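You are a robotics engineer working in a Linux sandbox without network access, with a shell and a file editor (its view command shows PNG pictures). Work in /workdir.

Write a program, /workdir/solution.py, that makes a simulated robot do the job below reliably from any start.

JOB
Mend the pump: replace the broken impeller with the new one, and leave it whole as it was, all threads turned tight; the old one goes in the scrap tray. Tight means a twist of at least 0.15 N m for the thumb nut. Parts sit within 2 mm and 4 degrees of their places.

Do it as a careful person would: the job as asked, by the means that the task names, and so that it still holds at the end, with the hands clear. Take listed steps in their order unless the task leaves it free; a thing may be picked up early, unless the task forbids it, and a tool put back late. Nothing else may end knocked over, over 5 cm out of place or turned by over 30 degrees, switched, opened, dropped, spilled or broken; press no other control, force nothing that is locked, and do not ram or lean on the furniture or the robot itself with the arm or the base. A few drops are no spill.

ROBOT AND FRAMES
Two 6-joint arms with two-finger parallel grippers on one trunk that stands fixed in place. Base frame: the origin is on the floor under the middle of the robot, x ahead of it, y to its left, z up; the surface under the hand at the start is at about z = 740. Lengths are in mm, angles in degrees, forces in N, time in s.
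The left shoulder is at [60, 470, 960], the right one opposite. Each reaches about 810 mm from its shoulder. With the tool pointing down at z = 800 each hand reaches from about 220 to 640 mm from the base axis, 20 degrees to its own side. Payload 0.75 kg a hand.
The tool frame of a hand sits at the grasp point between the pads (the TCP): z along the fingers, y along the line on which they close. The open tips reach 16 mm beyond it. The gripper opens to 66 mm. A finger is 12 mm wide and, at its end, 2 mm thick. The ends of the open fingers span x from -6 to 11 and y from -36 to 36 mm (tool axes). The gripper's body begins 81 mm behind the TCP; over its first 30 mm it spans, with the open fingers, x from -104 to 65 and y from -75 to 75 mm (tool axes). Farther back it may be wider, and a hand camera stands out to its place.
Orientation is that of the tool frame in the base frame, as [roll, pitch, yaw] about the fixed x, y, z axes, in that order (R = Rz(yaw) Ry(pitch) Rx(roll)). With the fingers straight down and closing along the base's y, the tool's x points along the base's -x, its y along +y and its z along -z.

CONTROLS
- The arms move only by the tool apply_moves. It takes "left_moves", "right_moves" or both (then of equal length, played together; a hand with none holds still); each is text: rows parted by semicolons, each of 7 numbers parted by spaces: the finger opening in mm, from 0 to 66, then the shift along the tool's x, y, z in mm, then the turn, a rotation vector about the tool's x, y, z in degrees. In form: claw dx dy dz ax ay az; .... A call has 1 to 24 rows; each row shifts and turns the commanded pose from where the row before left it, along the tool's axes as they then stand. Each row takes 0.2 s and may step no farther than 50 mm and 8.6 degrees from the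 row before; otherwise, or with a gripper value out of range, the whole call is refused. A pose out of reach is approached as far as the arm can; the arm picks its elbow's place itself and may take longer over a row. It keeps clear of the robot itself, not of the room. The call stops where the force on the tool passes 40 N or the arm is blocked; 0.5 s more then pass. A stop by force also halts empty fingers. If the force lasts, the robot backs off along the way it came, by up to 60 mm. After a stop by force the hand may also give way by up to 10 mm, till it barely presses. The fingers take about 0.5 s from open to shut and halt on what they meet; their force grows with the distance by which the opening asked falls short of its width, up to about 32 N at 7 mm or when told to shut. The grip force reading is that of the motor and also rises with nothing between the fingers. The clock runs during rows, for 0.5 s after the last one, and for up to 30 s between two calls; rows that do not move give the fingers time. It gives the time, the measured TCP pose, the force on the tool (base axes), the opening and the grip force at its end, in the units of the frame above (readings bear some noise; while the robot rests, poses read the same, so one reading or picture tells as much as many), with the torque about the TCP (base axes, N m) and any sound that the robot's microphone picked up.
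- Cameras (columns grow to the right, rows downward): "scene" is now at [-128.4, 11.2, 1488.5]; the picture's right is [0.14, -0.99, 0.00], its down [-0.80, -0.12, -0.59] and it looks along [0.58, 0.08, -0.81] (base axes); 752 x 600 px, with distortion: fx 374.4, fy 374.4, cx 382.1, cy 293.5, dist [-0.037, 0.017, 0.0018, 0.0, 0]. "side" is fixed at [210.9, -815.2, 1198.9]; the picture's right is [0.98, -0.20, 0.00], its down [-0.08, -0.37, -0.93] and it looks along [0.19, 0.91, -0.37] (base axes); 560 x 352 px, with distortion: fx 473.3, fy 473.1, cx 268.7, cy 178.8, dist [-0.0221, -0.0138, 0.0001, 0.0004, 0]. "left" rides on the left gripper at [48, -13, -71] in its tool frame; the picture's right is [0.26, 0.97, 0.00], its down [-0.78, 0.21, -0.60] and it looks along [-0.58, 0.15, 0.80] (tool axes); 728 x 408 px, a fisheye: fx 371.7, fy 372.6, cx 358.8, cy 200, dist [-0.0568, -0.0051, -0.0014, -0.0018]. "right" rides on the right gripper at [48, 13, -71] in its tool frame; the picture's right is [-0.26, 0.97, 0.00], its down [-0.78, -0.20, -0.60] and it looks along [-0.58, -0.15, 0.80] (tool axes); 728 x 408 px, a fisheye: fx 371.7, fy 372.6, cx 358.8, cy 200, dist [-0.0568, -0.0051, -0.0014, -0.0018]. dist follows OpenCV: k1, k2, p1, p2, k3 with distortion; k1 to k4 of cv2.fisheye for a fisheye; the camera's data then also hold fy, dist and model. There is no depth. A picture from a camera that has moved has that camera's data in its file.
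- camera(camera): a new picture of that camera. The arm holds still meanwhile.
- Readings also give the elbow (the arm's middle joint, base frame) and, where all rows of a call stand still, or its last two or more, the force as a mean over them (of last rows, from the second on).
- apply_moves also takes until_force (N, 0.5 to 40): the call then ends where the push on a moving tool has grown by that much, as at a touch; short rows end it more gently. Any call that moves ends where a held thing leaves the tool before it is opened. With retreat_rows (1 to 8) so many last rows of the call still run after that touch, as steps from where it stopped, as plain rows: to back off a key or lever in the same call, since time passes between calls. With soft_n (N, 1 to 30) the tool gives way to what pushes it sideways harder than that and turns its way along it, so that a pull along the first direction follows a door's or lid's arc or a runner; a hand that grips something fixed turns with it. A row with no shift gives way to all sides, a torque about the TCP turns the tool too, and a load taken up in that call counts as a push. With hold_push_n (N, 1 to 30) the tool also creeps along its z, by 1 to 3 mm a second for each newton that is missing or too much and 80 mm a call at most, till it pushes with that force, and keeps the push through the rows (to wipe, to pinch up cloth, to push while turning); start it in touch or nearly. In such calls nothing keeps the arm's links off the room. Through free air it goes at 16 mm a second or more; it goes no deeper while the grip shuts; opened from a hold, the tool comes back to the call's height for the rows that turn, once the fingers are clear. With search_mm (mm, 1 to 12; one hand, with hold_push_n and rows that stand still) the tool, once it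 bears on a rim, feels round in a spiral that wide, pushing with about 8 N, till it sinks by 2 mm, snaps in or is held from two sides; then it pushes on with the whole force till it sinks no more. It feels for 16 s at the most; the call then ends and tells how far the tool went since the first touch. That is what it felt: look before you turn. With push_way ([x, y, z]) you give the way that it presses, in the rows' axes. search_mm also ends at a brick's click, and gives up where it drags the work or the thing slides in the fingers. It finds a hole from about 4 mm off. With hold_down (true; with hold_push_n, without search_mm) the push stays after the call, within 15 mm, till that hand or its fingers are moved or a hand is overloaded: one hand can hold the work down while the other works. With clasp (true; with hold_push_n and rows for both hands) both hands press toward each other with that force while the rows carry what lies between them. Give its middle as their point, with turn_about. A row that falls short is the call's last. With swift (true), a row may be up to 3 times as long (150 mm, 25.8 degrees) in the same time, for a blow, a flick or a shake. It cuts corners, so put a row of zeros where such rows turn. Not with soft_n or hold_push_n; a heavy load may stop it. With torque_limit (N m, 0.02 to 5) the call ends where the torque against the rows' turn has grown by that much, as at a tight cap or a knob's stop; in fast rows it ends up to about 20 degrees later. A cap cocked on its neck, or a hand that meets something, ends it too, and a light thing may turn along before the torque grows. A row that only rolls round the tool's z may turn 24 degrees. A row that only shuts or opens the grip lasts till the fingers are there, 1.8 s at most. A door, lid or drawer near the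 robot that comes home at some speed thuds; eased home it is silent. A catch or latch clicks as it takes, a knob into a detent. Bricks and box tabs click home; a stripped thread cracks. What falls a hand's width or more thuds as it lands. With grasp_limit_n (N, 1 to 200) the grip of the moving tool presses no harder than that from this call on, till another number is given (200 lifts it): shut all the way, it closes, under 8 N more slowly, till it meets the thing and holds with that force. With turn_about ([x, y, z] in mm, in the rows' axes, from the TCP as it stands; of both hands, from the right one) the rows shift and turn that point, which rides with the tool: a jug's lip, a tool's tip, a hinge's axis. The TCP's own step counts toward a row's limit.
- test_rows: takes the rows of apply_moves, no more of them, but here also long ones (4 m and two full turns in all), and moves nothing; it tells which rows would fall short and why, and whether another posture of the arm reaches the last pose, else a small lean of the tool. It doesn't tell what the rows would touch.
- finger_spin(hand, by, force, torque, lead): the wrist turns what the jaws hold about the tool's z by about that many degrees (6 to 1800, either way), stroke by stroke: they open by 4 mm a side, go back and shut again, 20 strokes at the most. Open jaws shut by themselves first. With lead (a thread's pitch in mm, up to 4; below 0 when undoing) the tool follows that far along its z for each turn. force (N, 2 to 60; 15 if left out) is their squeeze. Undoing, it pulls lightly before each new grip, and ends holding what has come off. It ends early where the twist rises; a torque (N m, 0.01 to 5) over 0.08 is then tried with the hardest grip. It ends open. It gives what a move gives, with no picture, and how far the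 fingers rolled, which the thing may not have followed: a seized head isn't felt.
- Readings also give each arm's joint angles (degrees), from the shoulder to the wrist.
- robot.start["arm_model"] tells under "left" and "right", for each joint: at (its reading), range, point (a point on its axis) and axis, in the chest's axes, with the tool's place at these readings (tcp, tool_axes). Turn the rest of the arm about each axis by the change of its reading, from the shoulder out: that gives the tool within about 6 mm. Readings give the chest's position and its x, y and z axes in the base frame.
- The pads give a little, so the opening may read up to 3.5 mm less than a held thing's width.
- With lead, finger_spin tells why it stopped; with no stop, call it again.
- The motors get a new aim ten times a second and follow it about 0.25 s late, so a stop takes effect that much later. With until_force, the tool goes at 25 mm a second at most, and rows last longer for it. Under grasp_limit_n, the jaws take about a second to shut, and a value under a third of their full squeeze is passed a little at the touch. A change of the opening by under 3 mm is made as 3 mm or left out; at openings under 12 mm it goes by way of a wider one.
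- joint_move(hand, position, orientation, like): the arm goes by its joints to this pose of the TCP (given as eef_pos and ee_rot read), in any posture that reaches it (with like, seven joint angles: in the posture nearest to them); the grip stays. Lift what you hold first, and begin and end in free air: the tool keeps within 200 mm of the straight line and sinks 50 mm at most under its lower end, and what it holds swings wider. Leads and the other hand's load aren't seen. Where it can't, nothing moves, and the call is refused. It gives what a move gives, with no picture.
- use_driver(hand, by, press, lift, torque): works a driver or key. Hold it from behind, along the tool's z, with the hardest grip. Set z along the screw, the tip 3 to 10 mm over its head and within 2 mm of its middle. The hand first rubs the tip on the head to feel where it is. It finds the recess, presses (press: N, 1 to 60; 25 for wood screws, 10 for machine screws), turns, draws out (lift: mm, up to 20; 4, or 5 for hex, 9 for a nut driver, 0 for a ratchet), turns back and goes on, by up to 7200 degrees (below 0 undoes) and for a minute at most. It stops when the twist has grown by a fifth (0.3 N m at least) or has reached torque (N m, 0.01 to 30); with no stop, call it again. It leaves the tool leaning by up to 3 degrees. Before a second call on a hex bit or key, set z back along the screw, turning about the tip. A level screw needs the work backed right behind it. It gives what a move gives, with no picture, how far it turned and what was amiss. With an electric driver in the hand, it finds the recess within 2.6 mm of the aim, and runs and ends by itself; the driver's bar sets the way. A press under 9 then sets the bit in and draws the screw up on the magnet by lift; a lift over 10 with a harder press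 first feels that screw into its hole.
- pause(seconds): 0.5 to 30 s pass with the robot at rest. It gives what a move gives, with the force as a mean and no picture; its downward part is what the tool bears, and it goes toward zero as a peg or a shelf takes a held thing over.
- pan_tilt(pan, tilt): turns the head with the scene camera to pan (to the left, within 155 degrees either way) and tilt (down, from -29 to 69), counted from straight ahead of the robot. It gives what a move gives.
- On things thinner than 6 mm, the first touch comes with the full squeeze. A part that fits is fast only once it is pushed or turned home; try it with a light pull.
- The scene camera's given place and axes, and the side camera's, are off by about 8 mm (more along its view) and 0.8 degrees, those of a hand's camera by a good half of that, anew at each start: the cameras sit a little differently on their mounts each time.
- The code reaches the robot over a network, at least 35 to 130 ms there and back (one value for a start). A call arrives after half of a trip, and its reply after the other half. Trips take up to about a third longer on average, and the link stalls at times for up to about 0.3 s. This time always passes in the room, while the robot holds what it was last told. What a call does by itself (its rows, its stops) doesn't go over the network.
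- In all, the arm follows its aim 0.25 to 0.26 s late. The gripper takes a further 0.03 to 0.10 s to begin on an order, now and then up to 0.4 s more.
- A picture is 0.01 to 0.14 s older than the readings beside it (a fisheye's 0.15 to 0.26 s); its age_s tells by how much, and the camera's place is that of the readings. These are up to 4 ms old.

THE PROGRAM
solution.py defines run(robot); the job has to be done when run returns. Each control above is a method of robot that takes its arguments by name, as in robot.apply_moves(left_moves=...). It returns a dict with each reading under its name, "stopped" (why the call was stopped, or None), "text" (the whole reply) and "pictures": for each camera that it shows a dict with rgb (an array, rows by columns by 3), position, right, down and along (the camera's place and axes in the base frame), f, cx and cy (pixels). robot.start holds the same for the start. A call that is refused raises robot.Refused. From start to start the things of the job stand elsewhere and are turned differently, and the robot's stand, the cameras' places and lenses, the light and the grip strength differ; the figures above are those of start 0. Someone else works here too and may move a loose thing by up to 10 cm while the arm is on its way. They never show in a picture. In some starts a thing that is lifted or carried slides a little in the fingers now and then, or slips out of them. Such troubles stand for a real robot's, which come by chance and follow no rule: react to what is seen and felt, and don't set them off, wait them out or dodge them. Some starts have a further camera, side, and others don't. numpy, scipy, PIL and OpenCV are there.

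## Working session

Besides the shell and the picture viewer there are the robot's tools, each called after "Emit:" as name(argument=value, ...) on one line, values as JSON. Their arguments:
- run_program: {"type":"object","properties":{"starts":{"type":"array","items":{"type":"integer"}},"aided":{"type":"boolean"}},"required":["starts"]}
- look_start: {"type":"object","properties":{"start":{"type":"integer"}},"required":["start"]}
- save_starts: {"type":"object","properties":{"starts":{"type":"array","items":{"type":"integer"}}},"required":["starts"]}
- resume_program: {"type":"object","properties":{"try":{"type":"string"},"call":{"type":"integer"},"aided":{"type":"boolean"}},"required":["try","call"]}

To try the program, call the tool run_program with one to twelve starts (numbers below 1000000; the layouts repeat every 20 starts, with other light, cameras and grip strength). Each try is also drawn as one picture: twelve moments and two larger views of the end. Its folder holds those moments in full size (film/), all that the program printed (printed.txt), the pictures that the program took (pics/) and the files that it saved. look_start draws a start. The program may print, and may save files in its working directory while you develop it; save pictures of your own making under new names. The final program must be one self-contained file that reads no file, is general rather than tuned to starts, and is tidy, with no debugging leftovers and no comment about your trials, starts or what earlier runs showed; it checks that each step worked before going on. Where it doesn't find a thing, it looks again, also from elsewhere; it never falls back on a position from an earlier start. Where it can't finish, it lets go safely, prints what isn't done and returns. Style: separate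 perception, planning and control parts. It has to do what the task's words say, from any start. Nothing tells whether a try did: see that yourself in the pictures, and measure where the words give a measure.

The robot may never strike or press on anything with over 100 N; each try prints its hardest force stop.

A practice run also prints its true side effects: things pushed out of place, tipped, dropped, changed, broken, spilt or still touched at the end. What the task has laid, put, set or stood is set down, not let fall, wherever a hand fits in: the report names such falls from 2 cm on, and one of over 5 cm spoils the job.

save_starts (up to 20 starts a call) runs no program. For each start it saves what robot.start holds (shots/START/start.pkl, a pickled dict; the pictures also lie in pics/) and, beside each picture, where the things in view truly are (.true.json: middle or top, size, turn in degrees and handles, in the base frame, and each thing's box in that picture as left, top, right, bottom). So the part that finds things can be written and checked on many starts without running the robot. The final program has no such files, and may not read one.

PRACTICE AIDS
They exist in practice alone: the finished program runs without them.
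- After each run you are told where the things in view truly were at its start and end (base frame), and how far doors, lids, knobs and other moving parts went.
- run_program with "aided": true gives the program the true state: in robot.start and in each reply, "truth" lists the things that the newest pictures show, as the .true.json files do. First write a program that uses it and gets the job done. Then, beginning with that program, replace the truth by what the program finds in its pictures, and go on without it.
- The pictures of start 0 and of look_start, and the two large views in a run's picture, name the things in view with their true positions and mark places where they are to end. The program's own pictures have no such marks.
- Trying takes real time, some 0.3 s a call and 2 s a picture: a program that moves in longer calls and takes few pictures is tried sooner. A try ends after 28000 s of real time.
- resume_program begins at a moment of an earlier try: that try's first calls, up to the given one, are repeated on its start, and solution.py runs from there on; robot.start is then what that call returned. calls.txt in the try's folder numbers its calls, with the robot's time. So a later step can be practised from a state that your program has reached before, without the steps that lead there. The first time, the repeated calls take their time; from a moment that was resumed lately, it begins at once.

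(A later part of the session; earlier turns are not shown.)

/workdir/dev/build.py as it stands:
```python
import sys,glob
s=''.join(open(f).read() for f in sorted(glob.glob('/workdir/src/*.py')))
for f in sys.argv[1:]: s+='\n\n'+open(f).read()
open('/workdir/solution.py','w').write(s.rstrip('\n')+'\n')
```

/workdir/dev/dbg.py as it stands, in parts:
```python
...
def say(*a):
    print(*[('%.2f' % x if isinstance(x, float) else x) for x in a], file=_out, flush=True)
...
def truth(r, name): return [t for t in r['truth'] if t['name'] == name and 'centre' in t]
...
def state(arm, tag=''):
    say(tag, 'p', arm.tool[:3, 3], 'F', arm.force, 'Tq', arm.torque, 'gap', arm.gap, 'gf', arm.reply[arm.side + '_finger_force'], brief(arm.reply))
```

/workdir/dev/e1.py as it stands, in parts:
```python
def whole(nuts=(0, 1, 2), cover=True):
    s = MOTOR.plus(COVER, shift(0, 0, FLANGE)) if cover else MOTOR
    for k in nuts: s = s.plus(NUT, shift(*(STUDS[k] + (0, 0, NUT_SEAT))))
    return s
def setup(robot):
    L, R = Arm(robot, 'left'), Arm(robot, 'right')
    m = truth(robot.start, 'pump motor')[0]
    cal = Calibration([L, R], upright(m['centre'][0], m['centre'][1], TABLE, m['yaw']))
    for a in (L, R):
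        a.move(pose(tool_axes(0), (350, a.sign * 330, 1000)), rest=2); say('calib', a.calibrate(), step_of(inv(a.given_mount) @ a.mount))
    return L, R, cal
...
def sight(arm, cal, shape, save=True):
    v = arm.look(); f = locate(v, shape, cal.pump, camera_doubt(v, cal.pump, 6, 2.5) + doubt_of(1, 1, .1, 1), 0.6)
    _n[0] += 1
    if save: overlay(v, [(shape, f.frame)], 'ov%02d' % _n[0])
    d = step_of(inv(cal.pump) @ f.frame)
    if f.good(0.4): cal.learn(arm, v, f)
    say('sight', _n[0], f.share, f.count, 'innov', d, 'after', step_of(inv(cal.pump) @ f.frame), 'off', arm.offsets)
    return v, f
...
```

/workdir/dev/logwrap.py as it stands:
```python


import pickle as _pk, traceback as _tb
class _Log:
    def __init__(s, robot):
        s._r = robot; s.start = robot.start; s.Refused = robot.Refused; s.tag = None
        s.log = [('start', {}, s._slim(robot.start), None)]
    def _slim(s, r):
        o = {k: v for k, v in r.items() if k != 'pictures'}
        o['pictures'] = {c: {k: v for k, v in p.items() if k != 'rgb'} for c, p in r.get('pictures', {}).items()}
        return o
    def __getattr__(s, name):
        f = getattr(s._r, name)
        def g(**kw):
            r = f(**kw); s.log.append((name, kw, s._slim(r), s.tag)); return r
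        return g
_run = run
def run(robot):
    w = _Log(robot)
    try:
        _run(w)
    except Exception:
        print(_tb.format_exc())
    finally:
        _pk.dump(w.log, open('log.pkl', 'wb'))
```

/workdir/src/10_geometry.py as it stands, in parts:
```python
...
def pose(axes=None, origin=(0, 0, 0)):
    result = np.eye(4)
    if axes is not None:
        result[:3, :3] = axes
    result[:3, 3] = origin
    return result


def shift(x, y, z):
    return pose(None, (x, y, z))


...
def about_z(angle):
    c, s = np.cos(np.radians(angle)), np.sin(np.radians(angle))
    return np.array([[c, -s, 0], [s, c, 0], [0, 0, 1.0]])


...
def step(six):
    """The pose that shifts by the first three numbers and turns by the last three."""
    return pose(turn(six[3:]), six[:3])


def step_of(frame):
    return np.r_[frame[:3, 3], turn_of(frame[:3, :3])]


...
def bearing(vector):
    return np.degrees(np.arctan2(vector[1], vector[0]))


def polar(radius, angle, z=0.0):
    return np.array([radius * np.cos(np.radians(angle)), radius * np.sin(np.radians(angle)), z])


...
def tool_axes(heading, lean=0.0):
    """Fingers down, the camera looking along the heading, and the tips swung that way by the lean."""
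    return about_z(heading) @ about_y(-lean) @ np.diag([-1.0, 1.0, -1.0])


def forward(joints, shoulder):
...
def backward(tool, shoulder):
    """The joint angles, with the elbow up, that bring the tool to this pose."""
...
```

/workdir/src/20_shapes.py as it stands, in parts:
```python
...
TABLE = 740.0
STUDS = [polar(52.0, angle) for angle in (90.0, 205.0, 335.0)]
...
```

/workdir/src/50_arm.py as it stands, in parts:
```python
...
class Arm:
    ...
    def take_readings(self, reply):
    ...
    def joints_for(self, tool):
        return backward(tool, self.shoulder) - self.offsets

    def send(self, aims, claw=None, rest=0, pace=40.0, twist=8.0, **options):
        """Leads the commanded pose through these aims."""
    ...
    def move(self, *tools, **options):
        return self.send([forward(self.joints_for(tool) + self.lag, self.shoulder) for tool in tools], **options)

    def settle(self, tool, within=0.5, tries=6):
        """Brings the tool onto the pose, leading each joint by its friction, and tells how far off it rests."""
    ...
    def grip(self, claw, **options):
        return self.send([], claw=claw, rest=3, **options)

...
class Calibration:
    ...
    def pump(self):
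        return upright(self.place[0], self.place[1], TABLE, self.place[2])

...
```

View /workdir/view/a.png

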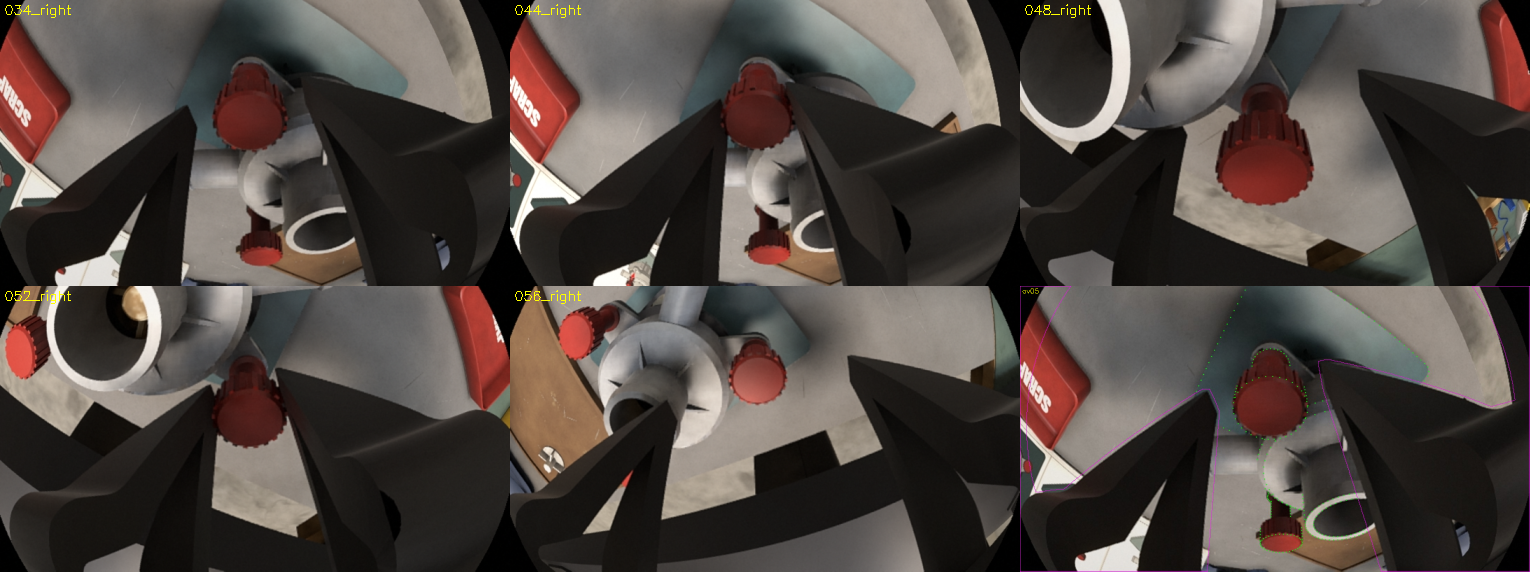

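```bash
cd /workdir
cat > dev/e2.py <<'E'
def run(robot):
    L, R, cal = setup(robot); A = R
    p = cal.pump[:3, 3]; az = bearing(p - A.shoulder)
    for back, z, dy in ((60, 950, 0), (50, 900, 50), (50, 900, -50)):
        A.move(pose(tool_axes(az + dy), p - polar(back, az + dy) + (0, 0, z - TABLE)), rest=2); sight(A, cal, whole(), False)
    k = 2
    at = lambda f, h, d=0: f @ pose(about_z(-cal.place[2]) @ tool_axes(az + d), STUDS[k] + (0, 0, h))
    A.move(at(cal.pump, 140, -60), claw=36, rest=2); say('settle', A.settle(at(cal.pump, 140, -60)))
    v, f = sight(A, cal, whole(), False)
    A.move(at(f.frame, 115, -60), pace=12, rest=2); say('settle', A.settle(at(f.frame, 115, -60)))
    v, f = sight(A, cal, whole(), False); say('rel', step_of(inv(at(f.frame, 115, -60)) @ A.tool))
    say('settle', A.settle(at(f.frame, 115, -60))); state(A, 'before')
    for i in range(12):
        A.grip(0, grasp_limit_n=25); state(A, 'shut')
        A.send([A.aim @ step(np.r_[0, 0, 0, 0, 0, -120])], twist=20); state(A, 'turned')
        r = robot.camera(camera='right'); say('    ', [(t['centre'], t['yaw'], t['tilt']) for t in truth(r, 'thumb nut')[2:] + truth(r, 'pump motor')])
        if i == 11: break
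        A.grip(34)
        A.send([A.aim @ step(np.r_[0, 0, 0, 0, 0, 120])], twist=20)
    for i in range(5):
        A.send([shift(0, 0, 6) @ A.aim], pace=2); state(A, 'lift')
        r = robot.camera(camera='right'); say('    ', [(t['centre'], t['yaw'], t['tilt']) for t in truth(r, 'thumb nut')[2:] + truth(r, 'pump motor')])
E
python3 dev/build.py dev/dbg.py dev/e1.py dev/e2.py dev/logwrap.py
```

```text
(no output)
```

Emit:
run_program(starts=[0], aided=true)

```text
start 0: the program ran to its end; ended at 138 s after 102 calls; force stops 0; side effects: pump nut is still touched; picture: runs/005_start0/film.png
truly, at the start (base frame, mm): pump motor middle [335.0, 4.0, 784.0], turned -74.0 degrees; pump cover middle [347.0, 5.0, 835.0], turned -74.0 degrees; new impeller middle [309.0, 265.0, 757.0], turned 24.0 degrees; thumb nut middle [385.0, 18.0, 831.0], turned -74.0 degrees; thumb nut middle [301.0, 43.0, 831.0], turned -74.0 degrees; thumb nut middle [327.0, -47.0, 831.0], turned -74.0 degrees; broken impeller middle [334.0, 5.0, 822.0], turned -74.0 degrees; scrap tray top [509.0, -221.0, 744.0], turned 78.0 degrees; brown parts board middle [379.0, 228.0, 749.0], turned -91.0 degrees; scrap tray middle [509.0, -221.0, 755.0], turned -102.0 degrees; folded work shorts middle [412.0, 537.0, 764.0], turned -89.0 degrees; folded work shorts middle [402.0, 532.0, 748.0], turned -91.0 degrees; blue work shorts middle [714.0, 286.0, 774.0], its own corners (two of the hem, then the upper outer ends) [[668.0, 296.0, 741.0], [677.0, 167.0, 741.0], [781.0, 168.0, 745.0], [807.0, 316.0, 742.0]], the middle of its top edge [734.0, 211.0, 741.0], 18% lying open; black plug middle [310.0, -418.0, 770.0], turned -90.0 degrees; green plug middle [348.0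, -418.0, 770.0], turned -90.0 degrees
truly, at the end (base frame, mm): pump motor middle [331.0, -3.0, 787.0], turned -75.0 degrees; pump cover middle [343.0, -1.0, 838.0], turned -75.0 degrees; new impeller middle [309.0, 265.0, 757.0], turned 24.0 degrees; thumb nut middle [381.0, 12.0, 833.0], turned -75.0 degrees; thumb nut middle [297.0, 38.0, 832.0], turned -75.0 degrees; thumb nut middle [322.0, -53.0, 838.0], turned -64.0 degrees; scrap tray top [509.0, -221.0, 744.0], turned 78.0 degrees; scrap tray middle [509.0, -221.0, 755.0], turned -102.0 degrees; brown parts board middle [379.0, 228.0, 749.0], turned -91.0 degrees; folded work shorts middle [412.0, 537.0, 764.0], turned -89.0 degrees; folded work shorts middle [402.0, 532.0, 748.0], turned -91.0 degrees; black plug middle [310.0, -418.0, 770.0], turned -90.0 degrees; green plug middle [348.0, -418.0, 770.0], turned -90.0 degrees; brown plug middle [386.0, -418.0, 770.0], turned -90.0 degrees; blue plug middle [424.0, -418.0, 770.0], turned -90.0 degrees; pump leaflet middle [718.0, -102.0, 873.0], turned -90.0 degrees
```

```bash
cd /workdir; tail -n +8 runs/005*/dev.txt
```

```text
settle 2.25
sight 5 0.71 210 innov [ 0.16 -0.42  0.27  0.08  0.09 -0.19] after [ 0.09 -0.25  0.19  0.06  0.06 -0.13] off [-0.16 -0.9   1.21  1.86 -1.88 -0.59]
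rel [ 1.29 -0.51  1.73  0.29  0.38  0.1 ]
settle 4.15
before p [326.72 -42.98 858.35] F [-0.7 -1.3  0.5] Tq [ 0.03 -0.09  0.02] gap 36.00 gf 0.10 time: 49.5
shut p [326.79 -44.77 858.39] F [-1.7 -4.3  0.8] Tq [ 0.14 -0.09  0.07] gap 22.40 gf 24.30 time: 51.1
turned p [325.2  -43.98 858.62] F [-2.8 -3.2  2.5] Tq [ 0.12 -0.2  -0.1 ] gap 22.40 gf 24.40 time: 52.9
     [([327.0, -47.0, 831.0], 45.0, 0), ([335.0, 4.0, 784.0], -74.0, 0)]
shut p [327.   -44.98 858.3 ] F [ 0.1 -0.3  2.3] Tq [ 0.   -0.01  0.05] gap 22.20 gf 24.50 time: 58.5
turned p [325.3  -43.78 858.53] F [0.7 3.4 4.2] Tq [ 0.09 -0.22 -0.12] gap 22.20 gf 24.50 time: 60.3
     [([327.0, -47.0, 831.0], 168.0, 0), ([335.0, 4.0, 784.0], -74.0, 0)]
shut p [325.3  -44.98 858.5 ] F [-2.8 -4.3  1.5] Tq [-0.04 -0.07 -0.02] gap 22.40 gf 23.80 time: 66.3
turned p [326.08 -45.28 858.88] F [1.7 2.3 3.4] Tq [-0.22 -0.07 -0.09] gap 22.40 gf 24.00 time: 68.1
     [([327.0, -47.0, 832.0], -71.0, 0), ([335.0, 4.0, 784.0], -74.0, 0)]
shut p [326.51 -44.97 858.51] F [0.6 0.2 1.8] Tq [-0.14  0.03  0.  ] gap 22.40 gf 24.20 time: 73.8
turned p [325.19 -44.49 858.51] F [-0.7 -0.3  0.9] Tq [-0.17 -0.13 -0.09] gap 22.40 gf 24.00 time: 75.8
     [([327.0, -47.0, 832.0], 50.0, 0), ([335.0, 4.0, 784.0], -74.0, 0)]
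shut p [327.29 -45.   858.4 ] F [2.8 3.6 2.8] Tq [-0.26  0.02  0.02] gap 22.40 gf 25.20 time: 80.8
turned p [324.71 -43.59 858.85] F [-2.2 -2.1  0.9] Tq [ 0.2  -0.14 -0.13] gap 22.40 gf 24.80 time: 82.6
     [([327.0, -47.0, 832.0], 172.0, 0), ([335.0, 4.0, 784.0], -74.0, 0)]
shut p [325.7  -44.98 858.61] F [-1.9 -3.1  0.8] Tq [-0.01 -0.09  0.17] gap 22.40 gf 24.10 time: 87.6
turned p [325.71 -44.99 858.82] F [-0.3 -1.7  1.1] Tq [ 0.04 -0.21 -0.11] gap 22.40 gf 24.50 time: 89.3
     [([327.0, -47.0, 833.0], -68.0, 0), ([335.0, 4.0, 784.0], -74.0, 0)]
shut p [326.29 -44.99 859.11] F [-1.2 -3.8  1.1] Tq [-0.19  0.03 -0.03] gap 22.40 gf 24.60 time: 94.2
turned p [325.5  -44.6  859.42] F [-1.5 -0.9  3.6] Tq [-0.01 -0.11 -0.14] gap 22.40 gf 24.10 time: 96.1
     [([327.0, -47.0, 833.0], 53.0, 0), ([335.0, 4.0, 784.0], -74.0, 0)]
shut p [325.9  -44.69 859.31] F [-1.8 -2.4  2.2] Tq [-0.19 -0.04 -0.05] gap 22.40 gf 23.20 time: 101.1
turned p [325.8  -44.58 859.52] F [0.3 1.6 3.6] Tq [-0.03 -0.09 -0.12] gap 22.40 gf 23.50 time: 102.9
     [([327.0, -47.0, 833.0], 174.0, 0), ([335.0, 4.0, 784.0], -74.0, 0)]
shut p [325.9  -45.11 859.01] F [0.2 1.  3.5] Tq [-0.36  0.07  0.  ] gap 22.20 gf 24.30 time: 107.8
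turned p [325.2  -44.6  859.42] F [-2.  -3.   1.3] Tq [ 0.11  0.01 -0.12] gap 22.20 gf 24.70 time: 109.7
     [([327.0, -47.0, 833.0], -67.0, 0), ([335.0, 4.0, 784.0], -74.0, 0)]
shut p [326.01 -44.89 859.12] F [1.1 0.  2.8] Tq [-0.18  0.06  0.03] gap 22.40 gf 24.10 time: 114.9
turned p [325.5  -44.59 859.32] F [-1.4 -2.8  2.8] Tq [ 0.13 -0.17 -0.07] gap 22.20 gf 24.00 time: 116.7
     [([327.0, -47.0, 834.0], 55.0, 0), ([335.0, 4.0, 784.0], -74.0, 0)]
shut p [326.5  -45.2  859.41] F [1.2 0.6 3.8] Tq [-0.21  0.05  0.11] gap 22.40 gf 24.80 time: 122.0
turned p [325.41 -43.89 859.84] F [-1.7 -1.4  3.3] Tq [ 0.06  0.   -0.12] gap 22.40 gf 24.00 time: 123.8
     [([327.0, -47.0, 834.0], 175.0, 0), ([335.0, 4.0, 784.0], -74.0, 0)]
shut p [325.9  -45.08 859.61] F [1.1 0.4 3.1] Tq [-0.24  0.03  0.02] gap 22.40 gf 24.50 time: 129.5
turned p [325.9  -44.99 859.81] F [-1.5 -2.2  2.8] Tq [ 0.08 -0.1  -0.07] gap 22.40 gf 25.00 time: 131.3
     [([327.0, -47.0, 834.0], -64.0, 0), ([335.0, 4.0, 784.0], -74.0, 0)]
lift p [325.69 -44.99 859.9 ] F [-0.8 -0.3 -4.8] Tq [ 0.25 -0.28 -0.06] gap 22.40 gf 24.30 time: 132.6
     [([327.0, -47.0, 834.0], -64.0, 0), ([335.0, 4.0, 784.0], -74.0, 0)]
lift p [324.68 -45.57 859.78] F [ -3.8  -4.8 -12.3] Tq [ 0.34 -0.32 -0.04] gap 22.40 gf 24.20 time: 133.8
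     [([326.0, -48.0, 834.0], -64.0, 0), ([334.0, 3.0, 784.0], -74.0, 0)]
lift p [322.64 -48.35 860.29] F [ -3.7  -5.8 -14.8] Tq [ 0.22 -0.34 -0.02] gap 22.40 gf 24.30 time: 135.1
     [([324.0, -51.0, 834.0], -64.0, 0), ([333.0, 0.0, 784.0], -75.0, 0)]
lift p [321.91 -49.72 861.91] F [ -3.8  -6.  -17.7] Tq [ 0.14 -0.26 -0.07] gap 22.40 gf 24.60 time: 136.5
     [([323.0, -52.0, 836.0], -64.0, 1), ([332.0, -2.0, 785.0], -75.0, 1)]
lift p [321.09 -50.1  864.17] F [ -3.3  -3.6 -19.3] Tq [ 0.1  -0.24 -0.02] gap 22.40 gf 24.10 time: 137.7
     [([322.0, -53.0, 838.0], -64.0, 2), ([331.0, -3.0, 787.0], -75.0, 2)]
```

```bash
cd /workdir
cat > dev/e3.py <<'E'
def rows(A, rr, **kw):
    r = A.take_readings(A.robot.apply_moves(**{A.side + '_moves': '; '.join(' '.join('%.3f' % x for x in q) for q in rr)}, **kw))
    for q in rr: A.aim = A.aim @ step(np.array(q[1:], float)); A.claw = q[0]
    if r['stopped']: A.aim = A.read.copy()
    return r
def nut_truth(robot):
    r = robot.camera(camera='right'); say('    ', [(t['centre'], t['yaw'], t['tilt']) for t in truth(r, 'thumb nut')[2:] + truth(r, 'pump motor')])
def run(robot):
    L, R, cal = setup(robot); A = R
    p = cal.pump[:3, 3]; az = bearing(p - A.shoulder)
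    for back, z, dy in ((60, 950, 0), (50, 900, 50), (50, 900, -50)):
        A.move(pose(tool_axes(az + dy), p - polar(back, az + dy) + (0, 0, z - TABLE)), rest=2); sight(A, cal, whole(), False)
    k = 2
    at = lambda f, h, d=0: f @ pose(about_z(-cal.place[2]) @ tool_axes(az + d), STUDS[k] + (0, 0, h))
    A.move(at(cal.pump, 140, -120), claw=36, rest=2)
    v, f = sight(A, cal, whole(), False)
    T = at(f.frame, 115, -120)
    A.move(T, pace=12, rest=2)
    for i in range(4):
        A.send([forward(backward(A.aim, A.shoulder) + 0.8 * (A.joints_for(T) - A.joints), A.shoulder)], rest=1); say('miss', step_of(inv(T) @ A.tool))
    Z = [0] * 6
    for i in range(16):
        rows(A, [[0] + Z] + [[0, 0, 0, -0.053, 0, 0, -23.9]] * 10 + [[0] + Z], grasp_limit_n=20); state(A, 'turned %d' % i)
        if i % 2: nut_truth(robot)
        rows(A, [[34] + Z] + [[34, 0, 0, 0, 0, 0, 23.9]] * 10 + [[34] + Z])
    rows(A, [[0] + Z, [0] + Z])
    for i in range(3):
        A.send([shift(0, 0, 4) @ A.aim], pace=2); state(A, 'lift'); nut_truth(robot)
E
python3 dev/build.py dev/dbg.py dev/e1.py dev/e3.py dev/logwrap.py
```

```text
(no output)
```

Emit:
run_program(starts=[0], aided=true)

```text
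start 0: the program ran to its end; ended at 142 s after 66 calls; force stops 0; side effects: pump nut is still touched; picture: runs/006_start0/film.png
truly, at the start (base frame, mm): pump motor middle [335.0, 4.0, 784.0], turned -74.0 degrees; pump cover middle [347.0, 5.0, 835.0], turned -74.0 degrees; new impeller middle [309.0, 265.0, 757.0], turned 24.0 degrees; thumb nut middle [385.0, 18.0, 831.0], turned -74.0 degrees; thumb nut middle [301.0, 43.0, 831.0], turned -74.0 degrees; thumb nut middle [327.0, -47.0, 831.0], turned -74.0 degrees; broken impeller middle [334.0, 5.0, 822.0], turned -74.0 degrees; scrap tray top [509.0, -221.0, 744.0], turned 78.0 degrees; brown parts board middle [379.0, 228.0, 749.0], turned -91.0 degrees; scrap tray middle [509.0, -221.0, 755.0], turned -102.0 degrees; folded work shorts middle [412.0, 537.0, 764.0], turned -89.0 degrees; folded work shorts middle [402.0, 532.0, 748.0], turned -91.0 degrees; blue work shorts middle [714.0, 286.0, 774.0], its own corners (two of the hem, then the upper outer ends) [[668.0, 296.0, 741.0], [677.0, 167.0, 741.0], [781.0, 168.0, 745.0], [807.0, 316.0, 742.0]], the middle of its top edge [734.0, 211.0, 741.0], 18% lying open; black plug middle [310.0, -418.0, 770.0], turned -90.0 degrees; green plug middle [348.0, -418.0, 770.0], turned -90.0 degrees
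truly, at the end (base frame, mm): pump motor middle [334.0, 2.0, 784.0], turned -75.0 degrees; pump cover middle [346.0, 3.0, 835.0], turned -75.0 degrees; new impeller middle [309.0, 265.0, 757.0], turned 24.0 degrees; thumb nut middle [384.0, 15.0, 831.0], turned -75.0 degrees; thumb nut middle [300.0, 42.0, 831.0], turned -75.0 degrees; thumb nut middle [324.0, -50.0, 840.0], turned 131.0 degrees; broken impeller middle [332.0, 2.0, 822.0], turned -75.0 degrees; scrap tray top [509.0, -221.0, 744.0], turned 78.0 degrees; scrap tray middle [509.0, -221.0, 755.0], turned -102.0 degrees; brown parts board middle [379.0, 228.0, 749.0], turned -91.0 degrees; folded work shorts middle [412.0, 537.0, 764.0], turned -89.0 degrees; folded work shorts middle [402.0, 532.0, 748.0], turned -91.0 degrees; black plug middle [310.0, -418.0, 770.0], turned -90.0 degrees; green plug middle [348.0, -418.0, 770.0], turned -90.0 degrees; brown plug middle [386.0, -418.0, 770.0], turned -90.0 degrees; blue plug middle [424.0, -418.0, 770.0], turned -90.0 degrees
```

```bash
cd /workdir; tail -n +7 runs/006*/dev.txt
```

```text
miss [ 0.51  0.13 -0.04 -0.06  0.01 -0.06]
miss [ 0.25 -0.02  0.26  0.03  0.01 -0.06]
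miss [ 0.05 -0.26  0.67  0.14 -0.08 -0.06]
miss [-0.17 -0.5   0.97  0.14 -0.08 -0.06]
turned 0 p [325.8  -45.68 853.34] F [4.3 9.  3.1] Tq [-0.21  0.06 -0.15] gap 22.40 gf 18.70 time: 28.7
turned 1 p [321.68 -46.18 851.4 ] F [0.8 3.2 3.1] Tq [ 0.26  0.01 -0.16] gap 22.40 gf 18.30 time: 35.7
     [([326.0, -48.0, 832.0], 40.0, 0), ([334.0, 3.0, 784.0], -75.0, 0)]
turned 2 p [324.29 -46.78 852.9 ] F [1.9 5.2 1.1] Tq [-0.24 -0.02 -0.08] gap 22.40 gf 18.00 time: 43.2
turned 3 p [323.28 -46.98 852.49] F [-0.5  2.2  0.9] Tq [ 0.02 -0.09 -0.12] gap 22.60 gf 18.60 time: 50.2
     [([325.0, -49.0, 833.0], 155.0, 0), ([334.0, 2.0, 784.0], -75.0, 0)]
turned 4 p [323.29 -47.07 853.2 ] F [1.3 4.9 0.3] Tq [-0.17  0.06 -0.14] gap 22.40 gf 18.90 time: 56.9
turned 5 p [322.98 -47.37 853.88] F [-0.7  0.6 -0.9] Tq [ 0.04 -0.13 -0.1 ] gap 22.60 gf 18.90 time: 64.0
     [([325.0, -49.0, 834.0], -90.0, 0), ([334.0, 2.0, 784.0], -75.0, 0)]
turned 6 p [323.26 -47.28 854.87] F [2.  5.4 0. ] Tq [-0.02 -0.03 -0.1 ] gap 22.40 gf 18.30 time: 70.9
turned 7 p [323.35 -47.47 855.35] F [1.7 5.9 0.1] Tq [-0.04  0.05 -0.14] gap 22.40 gf 17.90 time: 78.3
     [([325.0, -49.0, 835.0], 25.0, 0), ([334.0, 2.0, 784.0], -75.0, 0)]
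turned 8 p [323.35 -47.37 856.05] F [-0.8  0.  -0.4] Tq [ 0.11 -0.1  -0.1 ] gap 22.40 gf 18.00 time: 85.9
turned 9 p [324.07 -47.26 856.77] F [ 0.8  3.5 -0.3] Tq [ 0.17 -0.08 -0.1 ] gap 22.50 gf 19.10 time: 92.5
     [([325.0, -49.0, 836.0], 140.0, 2), ([334.0, 2.0, 784.0], -75.0, 0)]
turned 10 p [323.45 -47.46 857.45] F [ 3.6  6.3 -0.1] Tq [ 0.09 -0.03 -0.1 ] gap 22.50 gf 18.70 time: 99.2
turned 11 p [324.56 -47.05 858.96] F [1.8 3.7 0.3] Tq [-0.02  0.   -0.11] gap 22.50 gf 18.60 time: 106.2
     [([325.0, -49.0, 837.0], -102.0, 3), ([334.0, 2.0, 784.0], -75.0, 0)]
turned 12 p [323.74 -48.14 859.41] F [-2.2 -2.3 -1.3] Tq [ 0.13 -0.1  -0.09] gap 22.60 gf 18.70 time: 113.1
turned 13 p [324.25 -46.64 860.66] F [-0.2  0.  -0.1] Tq [ 0.19 -0.14 -0.05] gap 22.60 gf 18.70 time: 119.6
     [([326.0, -49.0, 837.0], 15.0, 5), ([334.0, 2.0, 784.0], -75.0, 0)]
turned 14 p [323.95 -47.34 861.24] F [ 0.2  2.1 -0.4] Tq [ 0.16 -0.13 -0.09] gap 22.50 gf 18.80 time: 126.3
turned 15 p [323.94 -47.04 862.24] F [ 2.7  5.  -1. ] Tq [ 0.17  0.02 -0.09] gap 22.60 gf 18.60 time: 132.7
     [([325.0, -49.0, 836.0], 132.0, 2), ([334.0, 2.0, 784.0], -75.0, 0)]
lift p [323.72 -48.73 862.78] F [ 2.   2.1 -2.5] Tq [ 0.16 -0.15  0.11] gap 22.50 gf 17.60 time: 139.6
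     [([324.0, -50.0, 836.0], 131.0, 0), ([334.0, 2.0, 784.0], -75.0, 0)]
lift p [323.81 -48.51 864.76] F [ 0.4  0.5 -5.1] Tq [ 0.22 -0.21  0.08] gap 22.50 gf 17.10 time: 140.8
     [([324.0, -50.0, 838.0], 131.0, 0), ([334.0, 2.0, 784.0], -75.0, 0)]
lift p [323.8  -48.3  866.34] F [ 0.6  2.4 -6. ] Tq [ 0.2  -0.18  0.05] gap 22.50 gf 17.00 time: 142.1
     [([324.0, -50.0, 840.0], 131.0, 0), ([334.0, 2.0, 784.0], -75.0, 0)]
```

```bash
cd /workdir && ls -la . src dev runs && wc -l src/*.py dev/*.py
```

```text
.:
total 76
drwxr-xr-x  9 agent agent  4096 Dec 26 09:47 .
drwxr-xr-x 22 root  root   4096 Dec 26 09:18 ..
drwxr-xr-x  2 agent agent  4096 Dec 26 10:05 dev
drwxr-xr-x  2 agent agent  4096 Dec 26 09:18 pics
drwxr-xr-x  9 agent agent  4096 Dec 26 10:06 runs
drwxr-xr-x 22 agent agent  4096 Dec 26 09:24 shots
-rw-r--r--  1 agent agent 34039 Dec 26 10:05 solution.py
drwxr-xr-x  2 agent agent  4096 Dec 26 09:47 src
drwxr-xr-x  3 agent agent  4096 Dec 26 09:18 start0
drwxr-xr-x  2 agent agent  4096 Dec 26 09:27 view

dev:
total 608
drwxr-xr-x 2 agent agent   4096 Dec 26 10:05 .
drwxr-xr-x 9 agent agent   4096 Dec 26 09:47 ..
-rw-r--r-- 1 agent agent 536140 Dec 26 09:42 armdata.pkl
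-rw-r--r-- 1 agent agent   1747 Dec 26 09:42 armfit.py
-rw-r--r-- 1 agent agent   1711 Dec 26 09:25 base0.py
-rw-r--r-- 1 agent agent    198 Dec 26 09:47 build.py
-rw-r--r-- 1 agent agent   1336 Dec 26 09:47 dbg.py
-rw-r--r-- 1 agent agent   2244 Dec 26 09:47 e1.py
-rw-r--r-- 1 agent agent   1499 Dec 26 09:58 e2.py
-rw-r--r-- 1 agent agent   1615 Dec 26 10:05 e3.py
-rw-r--r-- 1 agent agent   1364 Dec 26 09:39 fingerfit.py
-rw-r--r-- 1 agent agent   3466 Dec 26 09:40 fingerfit2.py
-rw-r--r-- 1 agent agent    958 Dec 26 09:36 kin.py
-rw-r--r-- 1 agent agent    798 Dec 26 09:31 load.py
-rw-r--r-- 1 agent agent    803 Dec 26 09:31 logwrap.py
-rw-r--r-- 1 agent agent    748 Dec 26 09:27 mont.py
-rw-r--r-- 1 agent agent   6773 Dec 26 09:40 mounts.pkl
-rw-r--r-- 1 agent agent   3667 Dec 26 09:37 pumpfit.py
-rw-r--r-- 1 agent agent   1871 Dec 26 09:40 pumpfit2.py
-rw-r--r-- 1 agent agent   6260 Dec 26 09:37 vis0.py

runs:
total 36
drwxr-xr-x 9 agent agent 4096 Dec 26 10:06 .
drwxr-xr-x 9 agent agent 4096 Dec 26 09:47 ..
drwxr-xr-x 4 agent agent 4096 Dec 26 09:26 002_start0
drwxr-xr-x 4 agent agent 4096 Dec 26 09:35 003_start0
drwxr-xr-x 4 agent agent 4096 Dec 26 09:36 003_start1
drwxr-xr-x 4 agent agent 4096 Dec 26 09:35 003_start8
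drwxr-xr-x 4 agent agent 4096 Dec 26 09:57 004_start0
drwxr-xr-x 4 agent agent 4096 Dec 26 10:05 005_start0
drwxr-xr-x 4 agent agent 4096 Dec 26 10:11 006_start0

src:
total 40
drwxr-xr-x 2 agent agent  4096 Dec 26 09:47 .
drwxr-xr-x 9 agent agent  4096 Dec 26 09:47 ..
-rw-r--r-- 1 agent agent  3353 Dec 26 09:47 10_geometry.py
-rw-r--r-- 1 agent agent  7139 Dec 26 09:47 20_shapes.py
-rw-r--r-- 1 agent agent 11062 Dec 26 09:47 30_vision.py
-rw-r--r-- 1 agent agent  6479 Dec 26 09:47 50_arm.py
  106 src/10_geometry.py
  154 src/20_shapes.py
  205 src/30_vision.py
  148 src/50_arm.py
   32 dev/armfit.py
   27 dev/base0.py
    4 dev/build.py
   20 dev/dbg.py
   38 dev/e1.py
   22 dev/e2.py
   28 dev/e3.py
   17 dev/fingerfit.py
   49 dev/fingerfit2.py
   17 dev/kin.py
   16 dev/load.py
   25 dev/logwrap.py
   12 dev/mont.py
   50 dev/pumpfit.py
   28 dev/pumpfit2.py
  106 dev/vis0.py
 1104 total
```

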